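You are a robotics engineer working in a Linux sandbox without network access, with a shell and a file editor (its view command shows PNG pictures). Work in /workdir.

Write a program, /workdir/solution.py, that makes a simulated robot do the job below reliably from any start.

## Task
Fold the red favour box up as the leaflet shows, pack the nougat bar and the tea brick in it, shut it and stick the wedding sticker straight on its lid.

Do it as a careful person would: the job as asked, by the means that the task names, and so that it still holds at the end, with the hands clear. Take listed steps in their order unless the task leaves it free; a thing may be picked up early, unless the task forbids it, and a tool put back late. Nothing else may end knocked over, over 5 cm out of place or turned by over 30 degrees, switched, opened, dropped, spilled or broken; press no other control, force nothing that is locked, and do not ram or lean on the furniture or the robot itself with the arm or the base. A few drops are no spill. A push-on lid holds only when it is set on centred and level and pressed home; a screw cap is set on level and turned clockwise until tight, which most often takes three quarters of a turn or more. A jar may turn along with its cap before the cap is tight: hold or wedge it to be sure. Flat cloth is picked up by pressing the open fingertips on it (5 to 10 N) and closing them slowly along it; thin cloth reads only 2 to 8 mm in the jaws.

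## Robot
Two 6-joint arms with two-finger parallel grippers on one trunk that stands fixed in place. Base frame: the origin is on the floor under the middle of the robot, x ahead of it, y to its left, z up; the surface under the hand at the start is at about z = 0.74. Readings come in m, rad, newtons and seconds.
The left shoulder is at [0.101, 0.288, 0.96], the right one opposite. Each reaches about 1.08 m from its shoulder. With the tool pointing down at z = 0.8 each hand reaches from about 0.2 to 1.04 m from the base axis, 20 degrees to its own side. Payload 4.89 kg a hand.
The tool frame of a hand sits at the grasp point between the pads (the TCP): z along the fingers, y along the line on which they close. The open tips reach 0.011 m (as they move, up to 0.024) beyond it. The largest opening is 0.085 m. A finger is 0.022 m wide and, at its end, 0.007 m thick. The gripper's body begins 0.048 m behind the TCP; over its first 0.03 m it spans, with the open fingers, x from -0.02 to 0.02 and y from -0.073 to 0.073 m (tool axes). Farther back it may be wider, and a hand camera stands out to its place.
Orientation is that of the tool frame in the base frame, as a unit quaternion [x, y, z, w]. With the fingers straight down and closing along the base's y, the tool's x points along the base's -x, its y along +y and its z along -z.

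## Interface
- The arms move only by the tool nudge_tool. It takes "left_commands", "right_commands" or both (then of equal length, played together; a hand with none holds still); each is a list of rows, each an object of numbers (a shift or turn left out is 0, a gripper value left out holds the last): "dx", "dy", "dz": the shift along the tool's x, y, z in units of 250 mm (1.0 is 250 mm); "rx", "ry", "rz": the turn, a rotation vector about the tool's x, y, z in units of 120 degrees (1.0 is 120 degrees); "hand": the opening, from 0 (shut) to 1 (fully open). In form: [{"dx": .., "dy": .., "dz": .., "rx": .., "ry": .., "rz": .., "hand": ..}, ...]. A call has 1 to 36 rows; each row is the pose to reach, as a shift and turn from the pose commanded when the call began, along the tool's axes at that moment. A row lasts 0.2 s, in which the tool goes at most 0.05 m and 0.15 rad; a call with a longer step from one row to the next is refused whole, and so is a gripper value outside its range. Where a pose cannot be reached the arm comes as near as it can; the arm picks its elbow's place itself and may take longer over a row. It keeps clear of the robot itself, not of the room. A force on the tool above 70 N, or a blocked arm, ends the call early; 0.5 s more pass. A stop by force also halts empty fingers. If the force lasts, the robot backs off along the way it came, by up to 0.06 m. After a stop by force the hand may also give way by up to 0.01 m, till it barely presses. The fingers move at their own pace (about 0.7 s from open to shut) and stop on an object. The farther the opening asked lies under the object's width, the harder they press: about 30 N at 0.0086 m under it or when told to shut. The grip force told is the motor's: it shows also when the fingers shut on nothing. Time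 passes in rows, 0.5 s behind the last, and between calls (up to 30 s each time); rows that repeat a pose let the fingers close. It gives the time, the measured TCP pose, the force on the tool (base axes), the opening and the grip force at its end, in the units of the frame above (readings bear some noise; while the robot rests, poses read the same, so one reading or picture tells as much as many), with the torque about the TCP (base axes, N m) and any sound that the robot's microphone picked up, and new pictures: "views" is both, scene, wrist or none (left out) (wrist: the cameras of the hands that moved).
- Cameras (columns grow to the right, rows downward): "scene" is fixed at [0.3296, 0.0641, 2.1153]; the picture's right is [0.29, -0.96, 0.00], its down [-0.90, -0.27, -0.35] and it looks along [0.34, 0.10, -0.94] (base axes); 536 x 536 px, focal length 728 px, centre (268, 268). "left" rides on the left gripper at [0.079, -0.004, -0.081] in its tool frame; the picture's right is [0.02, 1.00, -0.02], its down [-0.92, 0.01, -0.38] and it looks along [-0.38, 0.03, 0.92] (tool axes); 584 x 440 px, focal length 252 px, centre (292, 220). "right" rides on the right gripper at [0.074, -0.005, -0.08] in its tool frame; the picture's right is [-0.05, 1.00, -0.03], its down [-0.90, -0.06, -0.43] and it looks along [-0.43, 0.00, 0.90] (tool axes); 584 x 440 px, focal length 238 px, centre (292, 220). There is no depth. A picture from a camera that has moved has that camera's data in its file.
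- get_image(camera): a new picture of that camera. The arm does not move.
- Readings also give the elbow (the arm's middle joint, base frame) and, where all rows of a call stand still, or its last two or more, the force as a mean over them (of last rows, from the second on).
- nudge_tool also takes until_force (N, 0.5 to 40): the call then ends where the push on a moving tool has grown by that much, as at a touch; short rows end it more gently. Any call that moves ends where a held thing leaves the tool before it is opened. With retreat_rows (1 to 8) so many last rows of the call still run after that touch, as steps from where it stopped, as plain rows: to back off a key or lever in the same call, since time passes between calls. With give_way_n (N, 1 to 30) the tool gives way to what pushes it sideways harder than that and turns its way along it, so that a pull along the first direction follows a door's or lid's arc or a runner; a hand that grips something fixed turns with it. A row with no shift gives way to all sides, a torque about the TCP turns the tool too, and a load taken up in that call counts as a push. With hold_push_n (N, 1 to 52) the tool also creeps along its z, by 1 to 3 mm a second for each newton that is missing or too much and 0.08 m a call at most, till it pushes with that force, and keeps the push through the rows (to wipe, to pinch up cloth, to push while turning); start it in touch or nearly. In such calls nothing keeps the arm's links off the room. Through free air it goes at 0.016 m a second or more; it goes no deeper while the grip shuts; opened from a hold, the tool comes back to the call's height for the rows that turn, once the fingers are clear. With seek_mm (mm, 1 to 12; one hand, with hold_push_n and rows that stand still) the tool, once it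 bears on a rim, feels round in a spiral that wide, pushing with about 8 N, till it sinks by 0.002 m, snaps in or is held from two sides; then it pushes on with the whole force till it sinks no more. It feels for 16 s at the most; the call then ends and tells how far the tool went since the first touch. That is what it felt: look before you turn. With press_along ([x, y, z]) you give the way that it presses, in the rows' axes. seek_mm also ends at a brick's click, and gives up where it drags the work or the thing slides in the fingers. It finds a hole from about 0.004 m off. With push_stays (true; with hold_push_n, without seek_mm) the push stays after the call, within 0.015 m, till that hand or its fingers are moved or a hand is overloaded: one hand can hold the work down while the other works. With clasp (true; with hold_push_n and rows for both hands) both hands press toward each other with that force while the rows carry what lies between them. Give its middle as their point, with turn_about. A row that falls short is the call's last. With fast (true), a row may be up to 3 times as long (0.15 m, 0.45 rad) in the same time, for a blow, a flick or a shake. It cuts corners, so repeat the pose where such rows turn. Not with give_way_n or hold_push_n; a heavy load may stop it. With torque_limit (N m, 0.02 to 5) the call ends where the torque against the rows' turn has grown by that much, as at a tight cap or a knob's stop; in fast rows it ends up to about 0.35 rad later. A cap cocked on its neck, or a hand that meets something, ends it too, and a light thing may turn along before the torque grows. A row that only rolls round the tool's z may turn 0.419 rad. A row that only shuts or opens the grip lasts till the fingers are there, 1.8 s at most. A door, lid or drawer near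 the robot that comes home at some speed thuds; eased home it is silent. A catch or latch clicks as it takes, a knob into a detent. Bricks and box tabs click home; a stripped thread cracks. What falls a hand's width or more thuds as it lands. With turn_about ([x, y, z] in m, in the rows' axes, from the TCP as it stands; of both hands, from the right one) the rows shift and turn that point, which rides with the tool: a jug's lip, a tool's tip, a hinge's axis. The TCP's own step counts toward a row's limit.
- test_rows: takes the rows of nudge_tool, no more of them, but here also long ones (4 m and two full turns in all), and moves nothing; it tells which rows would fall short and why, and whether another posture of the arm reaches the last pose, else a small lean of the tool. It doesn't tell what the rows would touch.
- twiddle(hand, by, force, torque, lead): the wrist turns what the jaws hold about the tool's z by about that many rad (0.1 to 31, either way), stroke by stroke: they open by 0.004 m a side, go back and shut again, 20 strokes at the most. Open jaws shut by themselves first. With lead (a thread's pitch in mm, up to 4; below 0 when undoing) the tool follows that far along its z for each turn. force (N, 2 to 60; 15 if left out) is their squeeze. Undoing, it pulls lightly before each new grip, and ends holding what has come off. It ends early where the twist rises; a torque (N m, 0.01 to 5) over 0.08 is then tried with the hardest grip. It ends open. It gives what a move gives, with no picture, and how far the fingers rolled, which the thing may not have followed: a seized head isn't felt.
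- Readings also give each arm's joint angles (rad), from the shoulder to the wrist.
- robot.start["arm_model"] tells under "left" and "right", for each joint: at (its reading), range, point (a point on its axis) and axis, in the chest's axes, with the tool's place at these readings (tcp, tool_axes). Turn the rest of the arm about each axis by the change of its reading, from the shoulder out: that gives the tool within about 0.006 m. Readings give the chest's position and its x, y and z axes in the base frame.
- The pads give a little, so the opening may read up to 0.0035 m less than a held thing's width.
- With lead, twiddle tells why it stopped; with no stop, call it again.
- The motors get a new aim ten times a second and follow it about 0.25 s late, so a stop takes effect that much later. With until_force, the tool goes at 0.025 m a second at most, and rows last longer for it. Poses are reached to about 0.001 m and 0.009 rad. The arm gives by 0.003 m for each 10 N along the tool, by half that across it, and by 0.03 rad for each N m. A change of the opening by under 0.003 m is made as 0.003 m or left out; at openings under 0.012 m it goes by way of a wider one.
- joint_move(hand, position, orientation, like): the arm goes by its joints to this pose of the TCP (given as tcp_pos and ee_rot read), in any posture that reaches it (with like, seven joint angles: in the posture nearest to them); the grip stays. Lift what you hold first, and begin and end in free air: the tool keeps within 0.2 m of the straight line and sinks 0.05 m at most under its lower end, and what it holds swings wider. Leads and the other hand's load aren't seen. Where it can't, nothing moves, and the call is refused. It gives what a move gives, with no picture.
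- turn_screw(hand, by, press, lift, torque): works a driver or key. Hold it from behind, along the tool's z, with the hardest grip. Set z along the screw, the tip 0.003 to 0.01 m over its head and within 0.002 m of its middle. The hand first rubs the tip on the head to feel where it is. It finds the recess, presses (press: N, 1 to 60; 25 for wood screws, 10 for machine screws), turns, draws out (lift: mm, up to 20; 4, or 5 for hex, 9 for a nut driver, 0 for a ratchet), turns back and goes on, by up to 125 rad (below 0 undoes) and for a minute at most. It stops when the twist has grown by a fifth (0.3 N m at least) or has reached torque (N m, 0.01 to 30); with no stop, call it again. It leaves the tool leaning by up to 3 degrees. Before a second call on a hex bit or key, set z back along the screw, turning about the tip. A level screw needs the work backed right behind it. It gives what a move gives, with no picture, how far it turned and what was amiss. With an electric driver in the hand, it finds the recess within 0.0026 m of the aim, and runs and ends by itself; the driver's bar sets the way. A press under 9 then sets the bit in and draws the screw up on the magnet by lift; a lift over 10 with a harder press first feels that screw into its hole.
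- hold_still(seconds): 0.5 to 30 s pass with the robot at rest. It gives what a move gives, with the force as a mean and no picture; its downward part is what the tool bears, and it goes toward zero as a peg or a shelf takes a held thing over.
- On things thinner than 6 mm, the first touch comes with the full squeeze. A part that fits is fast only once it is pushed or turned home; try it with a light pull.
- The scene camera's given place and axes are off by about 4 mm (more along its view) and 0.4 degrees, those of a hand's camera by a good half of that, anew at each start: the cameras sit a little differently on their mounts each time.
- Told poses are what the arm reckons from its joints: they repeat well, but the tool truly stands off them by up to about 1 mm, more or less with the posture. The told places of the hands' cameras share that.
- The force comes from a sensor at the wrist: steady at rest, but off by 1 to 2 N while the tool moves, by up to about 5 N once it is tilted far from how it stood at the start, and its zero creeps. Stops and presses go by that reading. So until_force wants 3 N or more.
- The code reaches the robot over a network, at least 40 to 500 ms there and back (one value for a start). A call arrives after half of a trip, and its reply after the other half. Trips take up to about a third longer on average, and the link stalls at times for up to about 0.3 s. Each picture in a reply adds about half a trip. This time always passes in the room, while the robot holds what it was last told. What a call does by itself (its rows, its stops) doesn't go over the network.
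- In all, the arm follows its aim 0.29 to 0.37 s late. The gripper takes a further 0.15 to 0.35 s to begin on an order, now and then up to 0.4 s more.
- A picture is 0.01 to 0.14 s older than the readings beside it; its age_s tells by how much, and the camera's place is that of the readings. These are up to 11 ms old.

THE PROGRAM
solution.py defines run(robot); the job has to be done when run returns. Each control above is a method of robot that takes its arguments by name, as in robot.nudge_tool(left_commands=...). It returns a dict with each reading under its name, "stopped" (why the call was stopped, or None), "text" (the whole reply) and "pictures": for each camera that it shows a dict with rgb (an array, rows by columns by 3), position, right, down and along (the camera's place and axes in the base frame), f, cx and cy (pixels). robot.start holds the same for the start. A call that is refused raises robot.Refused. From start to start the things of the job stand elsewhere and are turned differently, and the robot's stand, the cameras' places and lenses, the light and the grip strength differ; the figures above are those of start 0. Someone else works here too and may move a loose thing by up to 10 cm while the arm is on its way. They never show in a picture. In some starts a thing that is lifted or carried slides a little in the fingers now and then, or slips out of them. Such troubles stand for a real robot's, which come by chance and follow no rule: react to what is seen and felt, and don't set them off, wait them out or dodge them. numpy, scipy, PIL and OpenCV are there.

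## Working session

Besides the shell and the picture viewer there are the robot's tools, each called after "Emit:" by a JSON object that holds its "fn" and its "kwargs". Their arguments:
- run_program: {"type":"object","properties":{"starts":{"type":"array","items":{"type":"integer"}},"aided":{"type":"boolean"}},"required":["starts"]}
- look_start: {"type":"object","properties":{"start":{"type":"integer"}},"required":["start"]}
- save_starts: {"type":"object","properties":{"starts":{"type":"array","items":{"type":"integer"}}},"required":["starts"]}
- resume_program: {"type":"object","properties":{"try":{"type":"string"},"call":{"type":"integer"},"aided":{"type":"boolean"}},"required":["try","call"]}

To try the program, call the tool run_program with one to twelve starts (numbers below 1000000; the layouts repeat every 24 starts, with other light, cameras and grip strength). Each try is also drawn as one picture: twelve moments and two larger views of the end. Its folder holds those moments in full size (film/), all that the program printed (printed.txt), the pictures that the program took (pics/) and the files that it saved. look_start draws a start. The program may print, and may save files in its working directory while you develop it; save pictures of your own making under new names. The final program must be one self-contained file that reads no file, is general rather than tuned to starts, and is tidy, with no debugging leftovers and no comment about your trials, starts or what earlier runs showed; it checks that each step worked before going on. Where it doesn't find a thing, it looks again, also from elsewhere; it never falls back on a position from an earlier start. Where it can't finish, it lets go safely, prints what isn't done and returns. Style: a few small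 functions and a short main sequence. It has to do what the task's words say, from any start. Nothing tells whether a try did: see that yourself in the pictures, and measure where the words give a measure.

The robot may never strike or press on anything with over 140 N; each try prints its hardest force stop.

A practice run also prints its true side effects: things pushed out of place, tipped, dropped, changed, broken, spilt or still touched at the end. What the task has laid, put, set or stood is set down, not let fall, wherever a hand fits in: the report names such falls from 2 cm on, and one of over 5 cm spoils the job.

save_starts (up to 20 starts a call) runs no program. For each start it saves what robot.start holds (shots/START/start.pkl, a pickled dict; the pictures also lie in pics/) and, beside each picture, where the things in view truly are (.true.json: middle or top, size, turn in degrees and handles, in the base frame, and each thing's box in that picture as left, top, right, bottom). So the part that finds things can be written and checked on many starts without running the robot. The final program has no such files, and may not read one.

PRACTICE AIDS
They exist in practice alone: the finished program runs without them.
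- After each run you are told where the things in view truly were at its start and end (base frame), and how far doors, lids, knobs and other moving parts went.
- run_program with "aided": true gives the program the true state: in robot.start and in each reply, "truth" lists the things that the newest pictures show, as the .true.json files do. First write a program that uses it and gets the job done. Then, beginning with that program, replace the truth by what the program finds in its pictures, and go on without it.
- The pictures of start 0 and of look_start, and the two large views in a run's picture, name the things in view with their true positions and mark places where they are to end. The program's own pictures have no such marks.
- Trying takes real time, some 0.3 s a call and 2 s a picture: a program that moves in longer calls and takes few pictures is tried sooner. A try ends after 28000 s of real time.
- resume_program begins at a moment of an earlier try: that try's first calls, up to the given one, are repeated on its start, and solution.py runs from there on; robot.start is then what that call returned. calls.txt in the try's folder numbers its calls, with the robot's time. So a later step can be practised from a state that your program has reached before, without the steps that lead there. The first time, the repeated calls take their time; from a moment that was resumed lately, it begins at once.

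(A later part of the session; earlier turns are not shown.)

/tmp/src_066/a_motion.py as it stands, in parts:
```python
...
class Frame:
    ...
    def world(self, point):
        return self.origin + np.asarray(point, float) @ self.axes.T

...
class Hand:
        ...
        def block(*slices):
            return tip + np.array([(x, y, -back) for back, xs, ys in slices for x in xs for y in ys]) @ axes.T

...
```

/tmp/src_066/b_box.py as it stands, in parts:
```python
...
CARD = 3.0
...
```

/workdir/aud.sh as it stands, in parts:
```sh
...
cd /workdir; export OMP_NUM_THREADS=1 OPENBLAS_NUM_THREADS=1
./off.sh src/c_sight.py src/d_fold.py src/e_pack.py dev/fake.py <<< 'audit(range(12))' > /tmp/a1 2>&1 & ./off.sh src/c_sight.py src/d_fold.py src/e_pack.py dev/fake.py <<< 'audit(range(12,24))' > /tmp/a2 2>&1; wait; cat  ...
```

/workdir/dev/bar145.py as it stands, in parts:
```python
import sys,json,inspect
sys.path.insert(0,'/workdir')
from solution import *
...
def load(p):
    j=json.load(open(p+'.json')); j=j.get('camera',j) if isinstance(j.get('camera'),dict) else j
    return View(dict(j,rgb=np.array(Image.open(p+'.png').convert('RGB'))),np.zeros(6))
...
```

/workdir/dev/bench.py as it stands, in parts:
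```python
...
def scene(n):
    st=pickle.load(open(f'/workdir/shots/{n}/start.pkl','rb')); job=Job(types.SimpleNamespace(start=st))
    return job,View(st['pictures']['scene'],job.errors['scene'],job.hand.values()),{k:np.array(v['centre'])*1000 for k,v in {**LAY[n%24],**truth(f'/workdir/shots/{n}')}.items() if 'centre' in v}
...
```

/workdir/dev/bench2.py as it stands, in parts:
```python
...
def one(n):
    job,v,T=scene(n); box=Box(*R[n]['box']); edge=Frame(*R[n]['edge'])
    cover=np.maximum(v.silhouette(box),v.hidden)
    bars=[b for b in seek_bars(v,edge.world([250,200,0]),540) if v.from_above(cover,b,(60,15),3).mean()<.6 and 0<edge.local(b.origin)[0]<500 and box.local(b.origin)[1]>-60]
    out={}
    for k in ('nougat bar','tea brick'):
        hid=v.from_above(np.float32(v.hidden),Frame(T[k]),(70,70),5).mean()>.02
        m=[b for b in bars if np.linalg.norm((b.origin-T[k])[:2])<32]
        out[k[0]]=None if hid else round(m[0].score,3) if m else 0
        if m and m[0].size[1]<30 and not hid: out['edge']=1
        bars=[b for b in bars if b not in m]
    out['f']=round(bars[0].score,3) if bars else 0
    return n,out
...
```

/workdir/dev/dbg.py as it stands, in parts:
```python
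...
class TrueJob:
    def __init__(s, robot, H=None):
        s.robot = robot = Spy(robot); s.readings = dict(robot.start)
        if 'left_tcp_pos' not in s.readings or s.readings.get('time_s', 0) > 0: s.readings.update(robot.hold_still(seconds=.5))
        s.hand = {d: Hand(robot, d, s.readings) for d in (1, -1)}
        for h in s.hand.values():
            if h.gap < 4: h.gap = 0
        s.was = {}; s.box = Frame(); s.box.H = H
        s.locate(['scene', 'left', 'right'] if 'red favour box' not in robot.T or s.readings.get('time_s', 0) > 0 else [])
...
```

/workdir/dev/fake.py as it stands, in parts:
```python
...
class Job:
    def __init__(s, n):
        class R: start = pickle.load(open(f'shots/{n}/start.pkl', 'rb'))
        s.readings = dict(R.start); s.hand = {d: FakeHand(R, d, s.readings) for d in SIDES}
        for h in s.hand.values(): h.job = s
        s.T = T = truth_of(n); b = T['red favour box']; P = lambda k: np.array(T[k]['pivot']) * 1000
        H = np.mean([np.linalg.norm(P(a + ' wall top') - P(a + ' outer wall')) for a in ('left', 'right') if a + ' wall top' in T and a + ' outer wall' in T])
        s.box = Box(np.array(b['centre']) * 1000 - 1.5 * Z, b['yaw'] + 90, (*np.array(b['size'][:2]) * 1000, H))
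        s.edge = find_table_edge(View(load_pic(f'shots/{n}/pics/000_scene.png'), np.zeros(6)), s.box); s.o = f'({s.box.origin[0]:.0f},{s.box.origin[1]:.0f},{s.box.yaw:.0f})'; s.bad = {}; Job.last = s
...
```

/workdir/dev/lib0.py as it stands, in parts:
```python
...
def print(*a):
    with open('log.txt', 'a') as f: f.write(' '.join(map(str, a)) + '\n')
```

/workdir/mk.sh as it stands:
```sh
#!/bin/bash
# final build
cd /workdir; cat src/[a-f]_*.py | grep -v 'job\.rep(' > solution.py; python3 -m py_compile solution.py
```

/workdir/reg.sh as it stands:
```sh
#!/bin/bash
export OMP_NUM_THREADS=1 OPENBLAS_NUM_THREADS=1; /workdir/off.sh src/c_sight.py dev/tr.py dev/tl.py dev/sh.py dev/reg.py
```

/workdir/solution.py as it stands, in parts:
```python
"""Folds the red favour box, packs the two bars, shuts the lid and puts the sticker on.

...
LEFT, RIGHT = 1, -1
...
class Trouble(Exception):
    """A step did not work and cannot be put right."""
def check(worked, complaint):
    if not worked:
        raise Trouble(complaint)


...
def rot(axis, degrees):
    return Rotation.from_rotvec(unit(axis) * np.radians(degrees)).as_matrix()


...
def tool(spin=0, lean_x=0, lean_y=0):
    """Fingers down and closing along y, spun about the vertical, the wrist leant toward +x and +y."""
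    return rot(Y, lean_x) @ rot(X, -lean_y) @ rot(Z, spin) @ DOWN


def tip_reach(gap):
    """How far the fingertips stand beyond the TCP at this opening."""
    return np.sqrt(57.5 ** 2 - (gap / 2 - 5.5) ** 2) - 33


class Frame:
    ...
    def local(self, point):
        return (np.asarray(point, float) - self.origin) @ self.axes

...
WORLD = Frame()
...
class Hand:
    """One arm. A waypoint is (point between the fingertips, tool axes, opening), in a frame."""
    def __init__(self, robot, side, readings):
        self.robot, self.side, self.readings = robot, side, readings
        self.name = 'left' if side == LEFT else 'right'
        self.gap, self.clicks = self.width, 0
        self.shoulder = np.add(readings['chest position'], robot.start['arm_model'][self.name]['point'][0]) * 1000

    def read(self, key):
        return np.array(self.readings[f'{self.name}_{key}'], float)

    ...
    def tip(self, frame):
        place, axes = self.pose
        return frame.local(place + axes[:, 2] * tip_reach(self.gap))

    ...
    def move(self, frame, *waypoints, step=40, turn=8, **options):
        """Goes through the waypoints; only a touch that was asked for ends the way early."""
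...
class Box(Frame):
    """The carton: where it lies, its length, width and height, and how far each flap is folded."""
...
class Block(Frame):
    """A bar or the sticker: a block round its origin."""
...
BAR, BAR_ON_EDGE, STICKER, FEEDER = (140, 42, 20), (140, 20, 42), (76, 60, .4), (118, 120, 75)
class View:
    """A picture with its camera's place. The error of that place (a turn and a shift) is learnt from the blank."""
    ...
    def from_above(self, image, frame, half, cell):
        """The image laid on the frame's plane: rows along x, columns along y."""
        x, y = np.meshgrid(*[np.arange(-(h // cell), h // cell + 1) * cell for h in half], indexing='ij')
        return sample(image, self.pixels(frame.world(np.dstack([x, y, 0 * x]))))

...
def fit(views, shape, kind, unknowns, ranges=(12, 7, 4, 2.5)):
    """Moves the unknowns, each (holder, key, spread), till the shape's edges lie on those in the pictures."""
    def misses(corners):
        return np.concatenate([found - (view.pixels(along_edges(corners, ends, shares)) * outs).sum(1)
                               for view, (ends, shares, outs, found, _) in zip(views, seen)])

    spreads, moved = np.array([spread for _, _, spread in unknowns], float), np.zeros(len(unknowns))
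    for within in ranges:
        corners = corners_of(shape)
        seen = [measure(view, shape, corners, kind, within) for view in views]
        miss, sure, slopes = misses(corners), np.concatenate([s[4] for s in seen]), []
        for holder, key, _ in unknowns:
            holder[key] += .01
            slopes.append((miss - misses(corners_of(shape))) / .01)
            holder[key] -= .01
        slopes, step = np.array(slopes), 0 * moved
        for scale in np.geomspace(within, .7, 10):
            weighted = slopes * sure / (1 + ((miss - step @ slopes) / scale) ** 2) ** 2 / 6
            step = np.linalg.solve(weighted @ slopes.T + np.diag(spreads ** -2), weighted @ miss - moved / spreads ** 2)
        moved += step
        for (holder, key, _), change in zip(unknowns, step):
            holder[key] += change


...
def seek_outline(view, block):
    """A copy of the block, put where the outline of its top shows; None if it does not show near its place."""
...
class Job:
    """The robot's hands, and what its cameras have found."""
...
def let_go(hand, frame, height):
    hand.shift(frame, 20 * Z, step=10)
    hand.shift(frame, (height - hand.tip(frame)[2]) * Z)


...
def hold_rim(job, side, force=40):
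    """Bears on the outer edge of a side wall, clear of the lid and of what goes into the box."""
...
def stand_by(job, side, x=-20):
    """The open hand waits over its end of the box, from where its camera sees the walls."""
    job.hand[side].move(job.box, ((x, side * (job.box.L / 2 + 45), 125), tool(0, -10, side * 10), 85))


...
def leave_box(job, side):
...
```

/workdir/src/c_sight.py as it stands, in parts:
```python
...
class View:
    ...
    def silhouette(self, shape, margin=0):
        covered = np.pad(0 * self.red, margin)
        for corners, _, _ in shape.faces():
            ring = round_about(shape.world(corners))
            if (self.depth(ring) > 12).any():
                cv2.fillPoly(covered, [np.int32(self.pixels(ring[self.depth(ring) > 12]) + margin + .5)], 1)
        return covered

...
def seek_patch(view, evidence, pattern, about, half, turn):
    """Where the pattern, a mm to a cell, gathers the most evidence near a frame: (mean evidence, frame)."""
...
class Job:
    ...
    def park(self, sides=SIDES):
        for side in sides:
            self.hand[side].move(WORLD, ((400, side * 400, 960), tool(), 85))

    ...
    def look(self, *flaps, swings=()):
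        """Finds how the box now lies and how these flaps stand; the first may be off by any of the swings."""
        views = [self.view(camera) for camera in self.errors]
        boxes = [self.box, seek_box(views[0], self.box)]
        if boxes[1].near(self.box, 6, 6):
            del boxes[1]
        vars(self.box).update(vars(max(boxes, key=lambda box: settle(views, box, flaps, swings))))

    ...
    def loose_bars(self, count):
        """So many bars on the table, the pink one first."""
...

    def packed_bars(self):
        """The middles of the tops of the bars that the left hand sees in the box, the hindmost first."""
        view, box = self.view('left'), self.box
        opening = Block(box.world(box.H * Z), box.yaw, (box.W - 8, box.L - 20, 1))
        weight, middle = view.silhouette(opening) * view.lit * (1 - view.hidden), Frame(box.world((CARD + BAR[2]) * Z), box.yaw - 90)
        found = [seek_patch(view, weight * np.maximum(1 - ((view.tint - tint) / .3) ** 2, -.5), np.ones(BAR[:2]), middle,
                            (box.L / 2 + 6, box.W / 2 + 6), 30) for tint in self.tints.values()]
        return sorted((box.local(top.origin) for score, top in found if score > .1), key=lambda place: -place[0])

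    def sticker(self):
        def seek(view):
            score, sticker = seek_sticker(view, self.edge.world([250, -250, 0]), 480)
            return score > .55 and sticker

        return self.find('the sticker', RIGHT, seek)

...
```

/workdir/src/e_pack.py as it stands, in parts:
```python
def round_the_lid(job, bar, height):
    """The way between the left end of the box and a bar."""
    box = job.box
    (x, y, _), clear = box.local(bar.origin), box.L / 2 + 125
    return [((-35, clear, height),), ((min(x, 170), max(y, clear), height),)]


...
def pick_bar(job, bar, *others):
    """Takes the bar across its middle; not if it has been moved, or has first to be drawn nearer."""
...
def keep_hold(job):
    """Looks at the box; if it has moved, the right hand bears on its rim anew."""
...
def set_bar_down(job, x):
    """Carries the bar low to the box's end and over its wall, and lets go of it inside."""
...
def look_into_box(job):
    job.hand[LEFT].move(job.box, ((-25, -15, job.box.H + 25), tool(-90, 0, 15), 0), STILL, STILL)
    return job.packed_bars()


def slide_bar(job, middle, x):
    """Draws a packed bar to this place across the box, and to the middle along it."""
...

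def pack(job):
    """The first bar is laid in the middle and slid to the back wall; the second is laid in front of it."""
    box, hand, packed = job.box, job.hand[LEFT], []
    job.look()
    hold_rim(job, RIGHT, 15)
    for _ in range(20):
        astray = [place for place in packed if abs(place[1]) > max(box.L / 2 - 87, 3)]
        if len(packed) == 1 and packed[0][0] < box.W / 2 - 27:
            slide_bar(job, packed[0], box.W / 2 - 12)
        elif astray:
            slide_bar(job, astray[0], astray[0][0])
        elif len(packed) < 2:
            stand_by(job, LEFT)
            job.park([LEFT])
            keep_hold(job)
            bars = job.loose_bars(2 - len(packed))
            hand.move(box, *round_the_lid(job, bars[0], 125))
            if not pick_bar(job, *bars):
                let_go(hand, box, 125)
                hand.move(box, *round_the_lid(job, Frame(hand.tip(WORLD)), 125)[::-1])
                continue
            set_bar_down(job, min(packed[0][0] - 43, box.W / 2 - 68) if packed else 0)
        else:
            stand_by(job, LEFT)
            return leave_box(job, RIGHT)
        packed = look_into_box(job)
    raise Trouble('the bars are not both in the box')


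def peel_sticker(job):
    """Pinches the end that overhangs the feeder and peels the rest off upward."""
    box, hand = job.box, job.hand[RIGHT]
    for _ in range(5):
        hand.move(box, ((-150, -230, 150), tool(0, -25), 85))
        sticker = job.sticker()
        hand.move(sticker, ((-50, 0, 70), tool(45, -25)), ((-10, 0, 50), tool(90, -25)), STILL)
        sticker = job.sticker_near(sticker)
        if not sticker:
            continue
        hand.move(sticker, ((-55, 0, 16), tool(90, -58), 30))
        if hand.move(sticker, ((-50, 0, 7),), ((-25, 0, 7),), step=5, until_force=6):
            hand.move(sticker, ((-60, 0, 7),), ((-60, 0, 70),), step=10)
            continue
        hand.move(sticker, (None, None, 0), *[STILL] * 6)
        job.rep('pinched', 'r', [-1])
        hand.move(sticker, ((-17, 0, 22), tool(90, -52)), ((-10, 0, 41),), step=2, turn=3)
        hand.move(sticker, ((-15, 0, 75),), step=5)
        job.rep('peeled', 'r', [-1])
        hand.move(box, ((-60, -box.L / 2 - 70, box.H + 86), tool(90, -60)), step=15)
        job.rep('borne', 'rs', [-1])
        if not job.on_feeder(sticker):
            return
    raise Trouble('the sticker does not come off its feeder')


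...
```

```bash
cd /workdir && cat > dev/pk.py <<'EOF'
import sys,json,glob,pickle,os
sys.path.insert(0,'/workdir')
from solution import *
from PIL import Image
np.set_printoptions(precision=1,suppress=True,linewidth=200)
def pic(p):
    j=json.load(open(p[:-4]+'.json')); j=j['camera'] if isinstance(j.get('camera'),dict) else j
    return dict(j,rgb=np.array(Image.open(p).convert('RGB')))
def cases_dev():
    out=[]
    for f in sorted(glob.glob('/workdir/runs/*/*_packed.pkl')):
        d=pickle.load(open(f,'rb')); b=d['before']
        if not b.get('tints') or not d['T']: continue
        box=Box(Z,0,Z); vars(box).update(b['box']); p=d['pics'][0]
        if abs(box.local(np.array(p['position'])*1000)[2]-box.H-120)>40: pass
        tr={k[0]:(box.local(np.array(d['T'][k]['centre'])*1000),(d['T'][k]['yaw']-box.yaw)%180-90) for k in ('nougat bar','tea brick') if k in d['T']}
        tr={k:v for k,v in tr.items() if abs(v[0][0])<60 and abs(v[0][1])<100}
        out.append(dict(name=f[14:-11],pic=dict(p,rgb=cv2.imdecode(p['png'],1)),hidden=cv2.imdecode(p['hidden'],0),err=b['errors']['left'],box=box,tints=b['tints'],truth=tr))
    return out
def cases_run(folder):
    n=int(folder.split('start')[1]); st=pickle.load(open(f'/workdir/shots/{n}/start.pkl','rb'))
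    T={}
    for c in ('scene','left','right'):
        for t in json.load(open(f'/workdir/shots/{n}/pics/000_{c}.true.json'))['things']: T[t['name'].replace('red favour box ','')]=t
    P=lambda k: np.array(T[k]['pivot'])*1000
    H=np.mean([np.linalg.norm(P(a+' wall top')-P(a+' outer wall')) for a in ('left','right') if a+' wall top' in T and a+' outer wall' in T])
    L,W=np.array(T['red favour box']['size'][:2])*1000
    cam=lambda p:(np.array(p['position'])*1000,np.array([p[k] for k in ('right','down','along')]).T)
    cp,cR=cam(st['pictures']['left']); tp,tR=np.array(st['left_tcp_pos'])*1000,Rotation.from_quat(st['left_ee_rot']).as_matrix()
    mp,mR=cR.T@(tp-cp),cR.T@tR
    out=[];tints={}
    class R: start=st
    for f in sorted(glob.glob(folder+'/pics/*_left.png')):
        k=int(os.path.basename(f).split('_')[0])
        if k<200 or os.path.exists(f'{folder}/pics/{k-1:03d}_scene.png'): continue
        p=pic(f); cp,cR=cam(p); tR=cR@mR; tp=cp+cR@mp
        lean=np.degrees(np.arccos(-tR[2,2])); z=tp[2]-T['red favour box']['centre'][2]*1000
        rd=dict(st,left_tcp_pos=tp/1000,left_ee_rot=Rotation.from_matrix(tR).as_quat())
        if abs(lean-15)<1.2 and abs(z-H-47)<5:
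            A=tR@tool(-90,0,15).T; yaw=np.degrees(np.arctan2(A[1,0],A[0,0]))
            box=Box(tp+tR[:,2]*tip_reach(0)-rot(Z,yaw)@[-25,-15,H+25],yaw,(L,W,H))
            h=Hand(R,1,dict(rd,left_gripper_width=0))
            out.append(dict(name=f'{folder[-13:]}/{k}',pic=p,hidden=View(p,np.zeros(6),[h]).hidden,err=np.zeros(6),box=box,tints=dict(tints),truth=None))
        else:
            h=Hand(R,1,dict(rd,left_gripper_width=.085)); v=View(p,np.zeros(6),[h]); A=tR@tool().T
            bar=seek_outline(v,Block(h.tip(WORLD)-50*Z,np.degrees(np.arctan2(A[1,0],A[0,0])),BAR))
            if bar and z<90:
                t,lit=(v.from_above(i,bar,(64,15),2) for i in (v.tint,v.lit)); t=np.median(t[lit>=np.median(lit)]); tints[t>.12]=t
    return out
def view_of(c):
    v=View(c['pic'],c['err']); v.hidden=c['hidden']; return v
def call(c,fn):
    j=Job.__new__(Job); j.box=c['box']; j.tints=c['tints']; j.view=lambda cam: view_of(c); return fn(j)
EOF
cat > /tmp/p1.py <<'EOF'
exec(open('/workdir/dev/pk.py').read())
for f in sorted(glob.glob('/workdir/runs/083_*')):
    for c in cases_run(f):
        b=c['box']; print(c['name'],'W/2-27=%.1f ylim %.1f'%(b.W/2-27,max(b.L/2-87,3)),[round(float(t),2) for t in c['tints'].values()],*[p[:2] for p in call(c,Job.packed_bars)])
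EOF
python3 /tmp/p1.py
```

```text
083_start1000/391 W/2-27=27.5 ylim 8.5 [0.31] [ 2.5 -3.5]
083_start1000/400 W/2-27=27.5 ylim 8.5 [0.31] [26.6 -2.8]
083_start1000/410 W/2-27=27.5 ylim 8.5 [0.31] [34.5 -3.5]
083_start1000/434 W/2-27=27.5 ylim 8.5 [0.31, -0.2] [34.5 -3.5] [-12.5  -3.5]
083_start1019/412 W/2-27=27.0 ylim 9.5 [0.36] [ 1.5 -8.5]
083_start1019/421 W/2-27=27.0 ylim 9.5 [0.36] [30.3 -6.3]
083_start1019/461 W/2-27=27.0 ylim 9.5 [0.36, -0.2] [29.5 -4.5] [-14.5 -32.5]
083_start1019/470 W/2-27=27.0 ylim 9.5 [0.36, -0.2] [28.5 -4.5] [-15.3 -32.1]
083_start1019/479 W/2-27=27.0 ylim 9.5 [0.36, -0.2] [28.5 -5.5] [-14.5 -32.5]
083_start1019/489 W/2-27=27.0 ylim 9.5 [0.36, -0.2] [28.5 -6.5] [-15.3 -32.1]
083_start1019/498 W/2-27=27.0 ylim 9.5 [0.36, -0.2] [28.5 -4.5] [-15.5 -32.5]
083_start1019/507 W/2-27=27.0 ylim 9.5 [0.36, -0.2] [28.5 -4.5] [-15.5  11.5]
083_start1019/517 W/2-27=27.0 ylim 9.5 [0.36, -0.2] [28.5 -4.5] [-15.5 -32.5]
083_start1019/526 W/2-27=27.0 ylim 9.5 [0.36, -0.2] [29.5 -5.5] [-14.8  10.1]
083_start1019/535 W/2-27=27.0 ylim 9.5 [0.36, -0.2] [28.5 -8.5] [-14.5 -32.5]
083_start1019/544 W/2-27=27.0 ylim 9.5 [0.36, -0.2] [28.5 -5.5] [-15.5  11.5]
083_start1019/554 W/2-27=27.0 ylim 9.5 [0.36, -0.2] [28.5 -5.5] [-15.5 -32.5]
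083_start1019/563 W/2-27=27.0 ylim 9.5 [0.36, -0.2] [29.5 -4.5] [-14.5  11.5]
083_start1019/572 W/2-27=27.0 ylim 9.5 [0.36, -0.2] [29.5 -4.5] [-14.5 -32.5]
083_start1019/582 W/2-27=27.0 ylim 9.5 [0.36, -0.2] [28.5 -5.5] [-15.5  11.5]
083_start1019/591 W/2-27=27.0 ylim 9.5 [0.36, -0.2] [28.5 -4.5] [-15.5 -32.5]
083_start1019/600 W/2-27=27.0 ylim 9.5 [0.36, -0.2] [28.5 -4.5] [-15.8  11.1]
083_start1021/389 W/2-27=27.0 ylim 14.5 [0.31] [-0.5 -3.5]
083_start1021/398 W/2-27=27.0 ylim 14.5 [0.31] [26.8 -2.4]
083_start1021/408 W/2-27=27.0 ylim 14.5 [0.31] [29.6 -3.7]
083_start1021/432 W/2-27=27.0 ylim 14.5 [0.31, -0.2] [29.5 -2.5] [-14.5  -1.9]
083_start1023/392 W/2-27=31.5 ylim 11.0 [0.46] [ 2.5 -7.5]
083_start1023/401 W/2-27=31.5 ylim 11.0 [0.46] [36.5 -5.5]
083_start1023/428 W/2-27=31.5 ylim 11.0 [0.46, -0.2] [36.5 -6.5] [-9.6 -5.2]
083_start1026/377 W/2-27=30.0 ylim 5.5 [0.45] [-1.5 -1.5]
083_start1026/386 W/2-27=30.0 ylim 5.5 [0.45] [29.5 -0.7]
083_start1026/426 W/2-27=30.0 ylim 5.5 [0.45, -0.2] [29.5 -0.7] [-15.5   1.5]
083_start1033/402 W/2-27=30.0 ylim 12.0 [0.33] [ 1.3 -7.5]
083_start1033/411 W/2-27=30.0 ylim 12.0 [0.33] [28.5 -4.5]
083_start1033/421 W/2-27=30.0 ylim 12.0 [0.33] [28.5 -1.5]
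083_start1033/430 W/2-27=30.0 ylim 12.0 [0.33] [29.5 -1.5]
083_start1033/439 W/2-27=30.0 ylim 12.0 [0.33] [29.3 -6.3]
083_start1033/449 W/2-27=30.0 ylim 12.0 [0.33] [29.5 -5.5]
083_start1033/458 W/2-27=30.0 ylim 12.0 [0.33] [30.5 -5.5]
083_start1033/467 W/2-27=30.0 ylim 12.0 [0.33] [31.5 -1.5]
083_start1033/477 W/2-27=30.0 ylim 12.0 [0.33] [30.4 -5.3]
083_start1033/486 W/2-27=30.0 ylim 12.0 [0.33] [31.5 -1.5]
083_start1033/495 W/2-27=30.0 ylim 12.0 [0.33] [31.5 -1.5]
083_start1033/504 W/2-27=30.0 ylim 12.0 [0.33] [31.4 -5.3]
083_start1033/514 W/2-27=30.0 ylim 12.0 [0.33] [32.5 -1.4]
083_start1033/542 W/2-27=30.0 ylim 12.0 [0.33, -0.2] [25.6 -1.8] [-18.5 -35.5]
083_start1033/551 W/2-27=30.0 ylim 12.0 [0.33, -0.2] [25.7 -5.8] [-19.5  15.5]
083_start1033/560 W/2-27=30.0 ylim 12.0 [0.33, -0.2] [26.6 -1.8] [-17.5 -35.5]
083_start1033/570 W/2-27=30.0 ylim 12.0 [0.33, -0.2] [24.5 -5.5] [-19.9  16. ]
083_start1033/579 W/2-27=30.0 ylim 12.0 [0.33, -0.2] [25.5 -5.5] [-17.5 -35.5]
083_start1033/588 W/2-27=30.0 ylim 12.0 [0.33, -0.2] [24.5 -5.5] [-18.5  16.5]
083_start1036/389 W/2-27=26.5 ylim 7.0 [0.31] [-1.5 -1.5]
083_start1036/398 W/2-27=26.5 ylim 7.0 [0.31] [29.5 -1.5]
083_start1036/423 W/2-27=26.5 ylim 7.0 [0.31, -0.2] [28.5 -2.5] [-16.5  -1.5]
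083_start1063/385 W/2-27=32.0 ylim 9.0 [0.4]
083_start1063/409 W/2-27=32.0 ylim 9.0 [0.42] [ 0.5 -1.5]
083_start1063/418 W/2-27=32.0 ylim 9.0 [0.42] [36.3 -7.5]
083_start1063/443 W/2-27=32.0 ylim 9.0 [0.42, -0.2] [35.4 -4.4] [-9.5 -0.5]
/083_start145/408 W/2-27=30.0 ylim 12.0 [0.43] [ 4.5 -0.5]
/083_start145/417 W/2-27=30.0 ylim 12.0 [0.43] [36.5 -4.5]
/083_start145/442 W/2-27=30.0 ylim 12.0 [0.43, -0.2] [35.5 -4.5] [-8.5  0.5]<string>:37: RuntimeWarning: invalid value encountered in arccos
```

```bash
cd /workdir && cat > /tmp/p2.py <<'EOF'
import warnings; warnings.simplefilter('ignore')
exec(open('/workdir/dev/pk.py').read())
import multiprocessing
def outline(view, block, play):
    long, wide, high = block.size
    pattern = np.pad(np.pad(np.pad(np.zeros((int(long) - 2, int(wide) - 2)), 1, constant_values=1), 6), 1, constant_values=-.7)
    sharp = np.linalg.norm(cv2.morphologyEx(cv2.GaussianBlur(view.logs, (0, 0), .8), cv2.MORPH_GRADIENT, np.ones((3, 3))), axis=2)
    return seek_patch(view, np.tanh(sharp / .4) * (1 - view.hidden), pattern, Frame(block.world(high / 2 * Z), block.yaw), (long / 2 + 7+play[0], wide / 2 + 7+play[1]), play[2])
def new1(self):
    view, box = self.view('left'), self.box
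    opening = Block(box.world(box.H * Z), box.yaw, (box.W - 8, box.L - 20, 1))
    weight, middle = view.silhouette(opening) * view.lit * (1 - view.hidden), Frame(box.world((CARD + BAR[2]) * Z), box.yaw - 90)
    out=[]
    for tint in self.tints.values():
        score, top = seek_patch(view, weight * np.maximum(1 - ((view.tint - tint) / .3) ** 2, -.5), np.ones(BAR[:2]), middle, (box.L / 2 - 4, box.W / 2 + 6), 30)
        if score>.1:
            p=box.local(top.origin)
            s2,t2=outline(view,Block(top.world([p[1],0,-BAR[2]/2]),top.yaw,BAR),(box.L/2-72,3,1.5))
            out.append(np.r_[box.local(t2.origin)[:2],score*100,s2*100])
    return sorted(out,key=lambda p:-p[0])
def new2(self):
    view, box = self.view('left'), self.box
    opening = Block(box.world(box.H * Z), box.yaw, (box.W - 8, box.L - 20, 1))
    weight, middle = view.silhouette(opening) * view.lit * (1 - view.hidden), Frame(box.world((CARD + BAR[2]) * Z), box.yaw - 90)
    out=[]
    prior=view.silhouette(Block(middle.origin,box.yaw,(box.W+20,BAR[0],1)))
    for tint in self.tints.values():
        score, top = seek_patch(view, weight * np.maximum(1 - ((view.tint - tint) / .3) ** 2, -.5)-.15*(1-prior), np.ones(BAR[:2]), middle, (box.L / 2 + 6, box.W / 2 + 6), 30)
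        if score>.1: out.append(np.r_[box.local(top.origin)[:2],score*100])
    return sorted(out,key=lambda p:-p[0])
C=cases_dev()+[c for f in sorted(glob.glob('/workdir/runs/083_*')) for c in cases_run(f)]
pickle.dump(C,open('/tmp/cases.pkl','wb'))
F=[Job.packed_bars,new1,new2]
def one(i): return [call(C[i],f) for f in F]
with multiprocessing.get_context('fork').Pool(2) as P: R=P.map(one,range(len(C)))
E=[[] for f in F]
for c,r in zip(C,R):
    if c['truth'] is None:
        if '1019' in c['name'] or '1033' in c['name']: print(c['name'],*[' '.join(str(p[:2].round() if i==0 else p.round()) for p in o)+' |' for i,o in enumerate(r)])
        continue
    tr=sorted((v[0] for v in c['truth'].values()),key=lambda p:-p[0]); bad=False
    for e,o in zip(E,r):
        if len(o)!=len(tr): bad=True; continue
        for a,b in zip(o,tr):
            e.append(a[:2]-b[:2]); bad|=abs(a[1]-b[1])>6 or abs(a[0]-b[0])>4
    if bad: print(c['name'],'T',*[p.round() for p in tr],'|',*[' '.join(str(p[:2].round() if i==0 else p.round()) for p in o)+' |' for i,o in enumerate(r)])
for e in E: e=np.array(e); print(len(e),e.mean(0),e.std(0),e.min(0),e.max(0))
print('true y range',np.percentile([v[0][1] for c in C if c['truth'] for v in c['truth'].values()],[0,1,5,50,95,99,100]))
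print('scores',sorted(round(p[2]) for r in R for p in r[1])[:20],sorted(round(p[3]) for r in R for p in r[1])[:20])
EOF
time python3 /tmp/p2.py
```

```text
060_start25/0435 T [32. -1. 14.] [-12.  -1.  14.] | [32. -1.] [-12.  -1.] | [28. -1. 87. 55.] [-10.  -1.  51.  64.] | [32. -1. 87.] [-12.  -1.  50.] |
065_start52/0395 T [30. -0. 14.] [-16.  -0.  14.] | [30.  0.] [-15.   1.] | [30.  1. 91. 47.] [-12.   1.  52.  57.] | [30.  0. 91.] [-15.   1.  52.] |
066_start64/0403 T [33. -1. 13.] [-15.  -1.  13.] | [31. -2.] [-14.  -7.] | [32. -0. 81. 50.] [-10.  20.  33.  49.] | [31. -2. 81.] [-14.  -2.  33.] |
066_start67/0396 T [34.  1. 15.] [-13.   3.  15.] | [33.  0.] [-14.   1.] | [33.  0. 87. 50.] [-10.  23.  35.  41.] | [33. -1. 87.] [-14.   1.  34.] |
066_start69/0415 T [30. -1. 13.] [-16.   1.  13.] | [29. -1.] [-15.   0.] | [30. -1. 96. 45.] [-11.   2.  42.  57.] | [29. -1. 96.] [-15.   0.  42.] |
066_start70/0415 T [36.  0. 13.] [-11.   1.  13.] | [34. -1.] [-13.  -0.] | [35.  0. 91. 52.] [-11.  12.  69.  46.] | [34. -1. 91.] [-13.  -0.  69.] |
066_start71/0414 T [35.  1. 13.] [-14.   0.  13.] | [34. -0.] [-14.  -0.] | [34.  1. 87. 59.] [-11.  15.  64.  47.] | [34. -0. 87.] [-14.  -0.  64.] |
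068_start85/0409 T [30. -3. 14.] [-15.   2.  14.] | [30. -3.] [-14.   2.] | [27. -2. 77. 59.] [-11.   3.  55.  70.] | [30. -3. 77.] [-14.   2.  55.] |
068_start86/0375 T [ 1. -1. 13.] | [ 0. -1.] | [ 1. 17. 56. 63.] | [ 0. -1. 56.] |
068_start86/0404 T [28. -2. 13.] [-17.   1.  13.] | [29. -0.] [-16.   2.] | [25. -1. 81. 45.] [-13.  16.  42.  59.] | [29. -0. 81.] [-16.   2.  42.] |
068_start88/0410 T [33.  1. 13.] [-16.   0.  13.] | [33.  1.] [-14.  -1.] | [33.  1. 92. 49.] [-13.  17.  49.  49.] | [33.  1. 92.] [-14.  -1.  49.] |
068_start90/0353 T [-1.  0. 13.] | [-1. -1.] | [-1. 19. 65. 63.] | [-1. -1. 65.] |
068_start90/0393 T [31.  1. 13.] [-12.   0.  13.] | [32. -0.] [-11.  -0.] | [28. -1. 82. 61.] [-10.  18.  52.  67.] | [32. -0. 82.] [-11.  -0.  52.] |
068_start91/0400 T [33. -0. 14.] [-14.   1.  14.] | [32. -0.] [-14.   1.] | [33. -4. 92. 58.] [-10.   0.  44.  59.] | [32. -0. 92.] [-14.   1.  44.] |
072_start93/0458 T [28. -0. 14.] [-16.   1.  14.] | [28. -1.] [-17.   0.] | [28. -0. 91. 44.] [-13.  14.  56.  63.] | [28. -1. 91.] [-17.   0.  56.] |
072_start94/0428 T [32. -1. 13.] [-11.   0.  13.] | [32. -0.] [-10.  -0.] | [31. -0. 85. 45.] [-9. 11. 54. 57.] | [32. -0. 85.] [-10.  -0.  54.] |
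072_start95/0430 T [32. -1. 14.] [-13.  -0.  14.] | [33. -0.] [-13.   0.] | [29. -1. 82. 57.] [-9. 13. 65. 63.] | [33. -0. 82.] [-13.   0.  65.] |
072_start98/0435 T [32. -1. 13.] [-15.   1.  13.] | [34. -1.] [-15.   0.] | [33. -1. 81. 50.] [-11.  18.  46.  45.] | [34. -1. 81.] [-15.   0.  46.] |
073_start101/0416 T [36. -0. 14.] [-10.   0.  14.] | [36.  0.] [-11.   1.] | [37.  0. 88. 56.] [-7. 18. 40. 51.] | [36.  0. 88.] [-11.   1.  40.] |
073_start104/0424 T [31. -2. 13.] [-16.  -1.  13.] | [31. -2.] [-16.  -1.] | [32. -2. 94. 56.] [-14.   9.  46.  48.] | [31. -2. 94.] [-16.  -1.  46.] |
073_start105/0404 T [-1. -2. 14.] | [ 1. -4.] | [ 0. 12. 46. 64.] | [ 1. -4. 46.] |
073_start105/0448 T [37. -1. 14.] [-8.  1. 14.] | [38. -2.] [-7.  1.] | [34. -1. 78. 52.] [-4.  2. 48. 60.] | [38. -2. 77.] [-8. -0. 48.] |
073_start99/0433 T [31.  1. 13.] [-15.   1.  13.] | [32.  0.] [-13.  -0.] | [32.  0. 78. 59.] [-10.   1.  47.  64.] | [32.  0. 77.] [-13.  -0.  47.] |
075_start122/0421 T [30. -2. 14.] [-15.   1.  14.] | [31. -3.] [-14.  -0.] | [31. -2. 89. 50.] [-11.  -1.  60.  70.] | [31. -3. 89.] [-14.  -0.  60.] |
075_start123/0403 T [31. -0. 13.] [-14.   2.  13.] | [32. -0.] [-13.   1.] | [31. -0. 85. 48.] [-10.  18.  57.  59.] | [32. -0. 85.] [-13.   1.  57.] |
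075_start124/0419 T [27. -2. 13.] [-17.   0.  13.] | [27. -2.] [-16. -18.] | [28. -2. 90. 53.] [-13.   1.  38.  66.] | [27. -1. 90.] [-16.  -0.  37.] |
075_start124/0437 T [27. -2. 13.] [-17.  -1.  13.] | [27. -2.] [-16. -30.] | [28. -2. 90. 53.] [-14.  -1.  38.  65.] | [27. -2. 90.] [-16.  -1.  37.] |
075_start125/0416 T [38. -1. 14.] [-9.  2. 14.] | [37. -2.] [-10.   2.] | [37. -0. 78. 55.] [-9. 15. 81. 42.] | [37. -2. 78.] [-10.   2.  81.] |
075_start87/0414 T [36.  0. 13.] [-10.   1.  13.] | [36. -1.] [-10.   1.] | [32.  0. 80. 63.] [-6.  2. 54. 67.] | [36. -1. 80.] [-10.   1.  54.] |
083_start1019/412 [ 2. -8.] | [ 1. 13. 50. 61.] | [ 1. -8. 49.] |
083_start1019/421 [30. -6.] | [30. -7. 80. 62.] | [30. -4. 79.] |
083_start1019/461 [30. -5.] [-15. -32.] | [28. -7. 80. 53.] [-11.  13.  37.  64.] | [30. -5. 79.] [-15.  -1.  37.] |
083_start1019/470 [28. -4.] [-15. -32.] | [29. -8. 80. 51.] [-12.  13.  36.  70.] | [28. -4. 80.] [-15.  -0.  35.] |
083_start1019/479 [29. -6.] [-14. -33.] | [27. -7. 81. 54.] [-13.  13.  37.  65.] | [28. -4. 80.] [-15.  -1.  37.] |
083_start1019/489 [28. -6.] [-15. -32.] | [27. -8. 81. 53.] [-12.  13.  36.  69.] | [29. -6. 81.] [-15.  -0.  36.] |
083_start1019/498 [29. -5.] [-15. -33.] | [26. -6. 81. 52.] [-13.  14.  37.  66.] | [29. -5. 80.] [-16.  -1.  36.] |
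083_start1019/507 [28. -5.] [-15.  11.] | [28. -7. 79. 52.] [-14.  13.  36.  67.] | [28. -5. 79.] [-16.   1.  35.] |
083_start1019/517 [28. -5.] [-15. -32.] | [26. -6. 80. 53.] [-13.  14.  36.  65.] | [28. -5. 79.] [-16.  -1.  36.] |
083_start1019/526 [29. -5.] [-15.  10.] | [27. -7. 80. 51.] [-12.  14.  36.  70.] | [29. -4. 80.] [-13.   0.  35.] |
083_start1019/535 [29. -8.] [-14. -33.] | [27. -8. 80. 54.] [-13.  14.  37.  66.] | [29. -4. 80.] [-15.  -2.  37.] |
083_start1019/544 [28. -5.] [-15.  12.] | [29. -7. 81. 50.] [-14.  14.  36.  70.] | [28. -4. 80.] [-15.   0.  35.] |
083_start1019/554 [28. -6.] [-16. -32.] | [26. -6. 81. 52.] [-14.  14.  38.  64.] | [29. -4. 80.] [-15.  -2.  37.] |
083_start1019/563 [29. -4.] [-14.  11.] | [29. -7. 80. 52.] [-13.  14.  36.  71.] | [29. -4. 80.] [-14.   0.  36.] |
083_start1019/572 [30. -4.] [-14. -32.] | [26. -8. 80. 54.] [-12.  13.  38.  63.] | [30. -4. 80.] [-15.  -1.  37.] |
083_start1019/582 [28. -5.] [-15.  12.] | [29. -8. 80. 53.] [-12.  14.  36.  68.] | [28. -4. 80.] [-15.   1.  36.] |
083_start1019/591 [29. -4.] [-16. -32.] | [27. -6. 79. 53.] [-12.  14.  37.  62.] | [29. -4. 79.] [-15.  -2.  37.] |
083_start1019/600 [29. -4.] [-16.  11.] | [28. -7. 79. 53.] [-13.  15.  35.  67.] | [28. -3. 79.] [-15.   0.  35.] |
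083_start1033/402 [ 1. -8.] | [-1. -7. 41. 52.] | [ 1. -8. 41.] |
083_start1033/411 [28. -5.] | [28. -4. 74. 55.] | [28. -5. 74.] |
083_start1033/421 [29. -2.] | [28. -4. 79. 58.] | [29. -2. 79.] |
083_start1033/430 [29. -2.] | [29. -4. 72. 59.] | [29. -2. 72.] |
083_start1033/439 [29. -6.] | [29. -5. 80. 63.] | [29. -2. 80.] |
083_start1033/449 [30. -6.] | [29. -5. 78. 57.] | [29. -1. 78.] |
083_start1033/458 [30. -6.] | [30. -4. 73. 61.] | [30. -2. 73.] |
083_start1033/467 [32. -1.] | [31. -4. 61. 58.] | [32. -1. 61.] |
083_start1033/477 [30. -5.] | [30. -5. 72. 63.] | [30. -1. 72.] |
083_start1033/486 [31. -2.] | [31. -4. 69. 62.] | [31. -2. 69.] |
083_start1033/495 [31. -1.] | [31. -4. 39. 60.] | [31. -1. 39.] |
083_start1033/504 [31. -5.] | [31. -5. 85. 56.] | [31. -1. 84.] |
083_start1033/514 [32. -1.] | [31. -4. 54. 58.] | [32. -1. 54.] |
083_start1033/542 [26. -2.] [-18. -35.] | [25. -5. 67. 47.] [-17.  11.  36.  56.] | [26. -2. 67.] [-18.  -6.  34.] |
083_start1033/551 [26. -6.] [-20.  15.] | [22. -6. 67. 45.] [-17.  16.  30.  60.] | [26. -2. 66.] [-20.  15.  28.] |
083_start1033/560 [27. -2.] [-18. -36.] | [25. -6. 74. 48.] [-16.  11.  35.  59.] | [27. -2. 74.] [-17.  -1.  34.] |
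083_start1033/570 [25. -5.] [-20.  16.] | [24. -5. 79. 47.] [-17.  16.  29.  61.] | [24. -1. 79.] [-20.  15.  27.] |
083_start1033/579 [25. -6.] [-17. -36.] | [25. -5. 75. 53.] [-16.  12.  34.  59.] | [25. -1. 75.] [-18.  -0.  33.] |
083_start1033/588 [24. -5.] [-18.  16.] | [24. -5. 72. 53.] [-17.  16.  29.  63.] | [24. -2. 72.] [-18.  16.  28.] |
282 [ 0.  -0.6] [0.7 2.2] [ -1.8 -29.5] [3.  1.6]
282 [0.5 0.9] [1.7 4. ] [-4.2 -5. ] [ 5.  20.9]
282 [ 0.  -0.4] [0.7 0.8] [-1.8 -3. ] [3.  1.6]
true y range [-7.7 -2.8 -2.3 -0.3  1.7  3.2 13.5]
scores [29, 29, 30, 33, 33, 33, 33, 34, 35, 35, 35, 36, 36, 36, 36, 36, 36, 36, 36, 36] [33, 34, 35, 39, 40, 41, 41, 41, 42, 42, 43, 43, 43, 44, 44, 45, 45, 45, 45, 45]
real	0m46.576s
user	1m20.836s
sys	0m1.647s
```

```bash
cd /workdir && python3 - <<'EOF'
p='src/c_sight.py'; s=open(p).read()
old=s[s.index("    def packed_bars(self):"):s.index("    def sticker(self):")]
new='''    def packed_bars(self):
        """The middles of the bars' tops in the box, the hindmost first. A bar whose ends do not show counts as midway."""
        view, box = self.view('left'), self.box
        opening = Block(box.world(box.H * Z), box.yaw, (box.W - 8, box.L - 20, 1))
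        midway = Block(box.world((CARD + BAR[2]) * Z), box.yaw - 90, (BAR[0], box.W + 20, 1))
        weight, doubt = view.silhouette(opening) * view.lit * (1 - view.hidden), .12 * (1 - view.silhouette(midway))
        found = [seek_patch(view, weight * np.maximum(1 - ((view.tint - tint) / .3) ** 2, -.5) - doubt, np.ones(BAR[:2]), midway,
                            (box.L / 2 + 6, box.W / 2 + 6), 30) for tint in self.tints.values()]
        return sorted((box.local(top.origin) for score, top in found if score > .1), key=lambda place: -place[0])

'''
open(p,'w').write(s.replace(old,new))
p='src/e_pack.py'; s=open(p).read()
old=s[s.index("def pack(job):"):s.index("def peel_sticker")]
new='''def arrange_bars(job):
    """Slides a lone bar to the back wall and any bar off the box's ends; gives where the packed bars then lie."""
    box, packed = job.box, look_into_box(job)
    for leeway in (0, 2, 4, 6):
        astray = [place for place in packed if abs(place[1]) > max(box.L / 2 - 87, 3) + leeway]
        if len(packed) == 1 and packed[0][0] < box.W / 2 - 27 - leeway:
            slide_bar(job, packed[0], box.W / 2 - 12)
        elif astray:
            slide_bar(job, astray[0], astray[0][0])
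        else:
            break
        packed = look_into_box(job)
    check(len(packed) != 1 or packed[0][0] > box.W / 2 - 35, 'the first bar does not slide to the back wall')
    return packed


def pack(job):
    """The first bar is laid in the middle and slid to the back wall; the second is laid in front of it."""
    box, hand, packed = job.box, job.hand[LEFT], []
    job.look()
    hold_rim(job, RIGHT, 15)
    for _ in range(16):
        stand_by(job, LEFT)
        if len(packed) == 2:
            return leave_box(job, RIGHT)
        job.park([LEFT])
        keep_hold(job)
        bars = job.loose_bars(2 - len(packed))
        hand.move(box, *round_the_lid(job, bars[0], 125))
        if pick_bar(job, *bars):
            set_bar_down(job, min(packed[0][0] - 43, box.W / 2 - 68) if packed else 0)
            packed = arrange_bars(job)
        else:
            let_go(hand, box, 125)
            hand.move(box, *round_the_lid(job, Frame(hand.tip(WORLD)), 125)[::-1])
    raise Trouble('the bars are not both in the box')


'''
open(p,'w').write(s.replace(old,new))
EOF
cp solution.py v/solution_083.py; ./mk.sh; sed -i 's/^F=.*/F=[Job.packed_bars]/; /^print(.scores/d' /tmp/p2.py; python3 /tmp/p2.py
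```

```text
083_start1019/412 [ 1. -8.] |
083_start1019/421 [30. -5.] |
083_start1019/461 [30. -5.] [-15.  -1.] |
083_start1019/470 [28. -4.] [-15.  -0.] |
083_start1019/479 [28. -4.] [-15.  -1.] |
083_start1019/489 [29. -6.] [-15.  -0.] |
083_start1019/498 [29. -5.] [-16.  -1.] |
083_start1019/507 [28. -5.] [-16.   1.] |
083_start1019/517 [28. -5.] [-16.  -1.] |
083_start1019/526 [29. -4.] [-13.   0.] |
083_start1019/535 [29. -4.] [-15.  -2.] |
083_start1019/544 [28. -4.] [-15.   0.] |
083_start1019/554 [29. -4.] [-15.  -2.] |
083_start1019/563 [29. -4.] [-14.   0.] |
083_start1019/572 [30. -4.] [-15.  -1.] |
083_start1019/582 [28. -4.] [-15.   1.] |
083_start1019/591 [29. -4.] [-15.  -2.] |
083_start1019/600 [28. -3.] [-15.   0.] |
083_start1033/402 [ 1. -8.] |
083_start1033/411 [28. -5.] |
083_start1033/421 [29. -2.] |
083_start1033/430 [29. -2.] |
083_start1033/439 [29. -2.] |
083_start1033/449 [29. -1.] |
083_start1033/458 [30. -2.] |
083_start1033/467 [32. -1.] |
083_start1033/477 [30. -1.] |
083_start1033/486 [31. -2.] |
083_start1033/495 [31. -1.] |
083_start1033/504 [31. -1.] |
083_start1033/514 [32. -1.] |
083_start1033/542 [26. -2.] [-18.  -6.] |
083_start1033/551 [26. -2.] [-20.  15.] |
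083_start1033/560 [27. -2.] [-17.  -1.] |
083_start1033/570 [24. -1.] [-20.  16.] |
083_start1033/579 [25. -1.] [-18.  -0.] |
083_start1033/588 [24. -2.] [-18.  16.] |
282 [ 0.  -0.4] [0.7 0.8] [-1.8 -3. ] [3.  1.6]
true y range [-7.7 -2.8 -2.3 -0.3  1.7  3.2 13.5]
```

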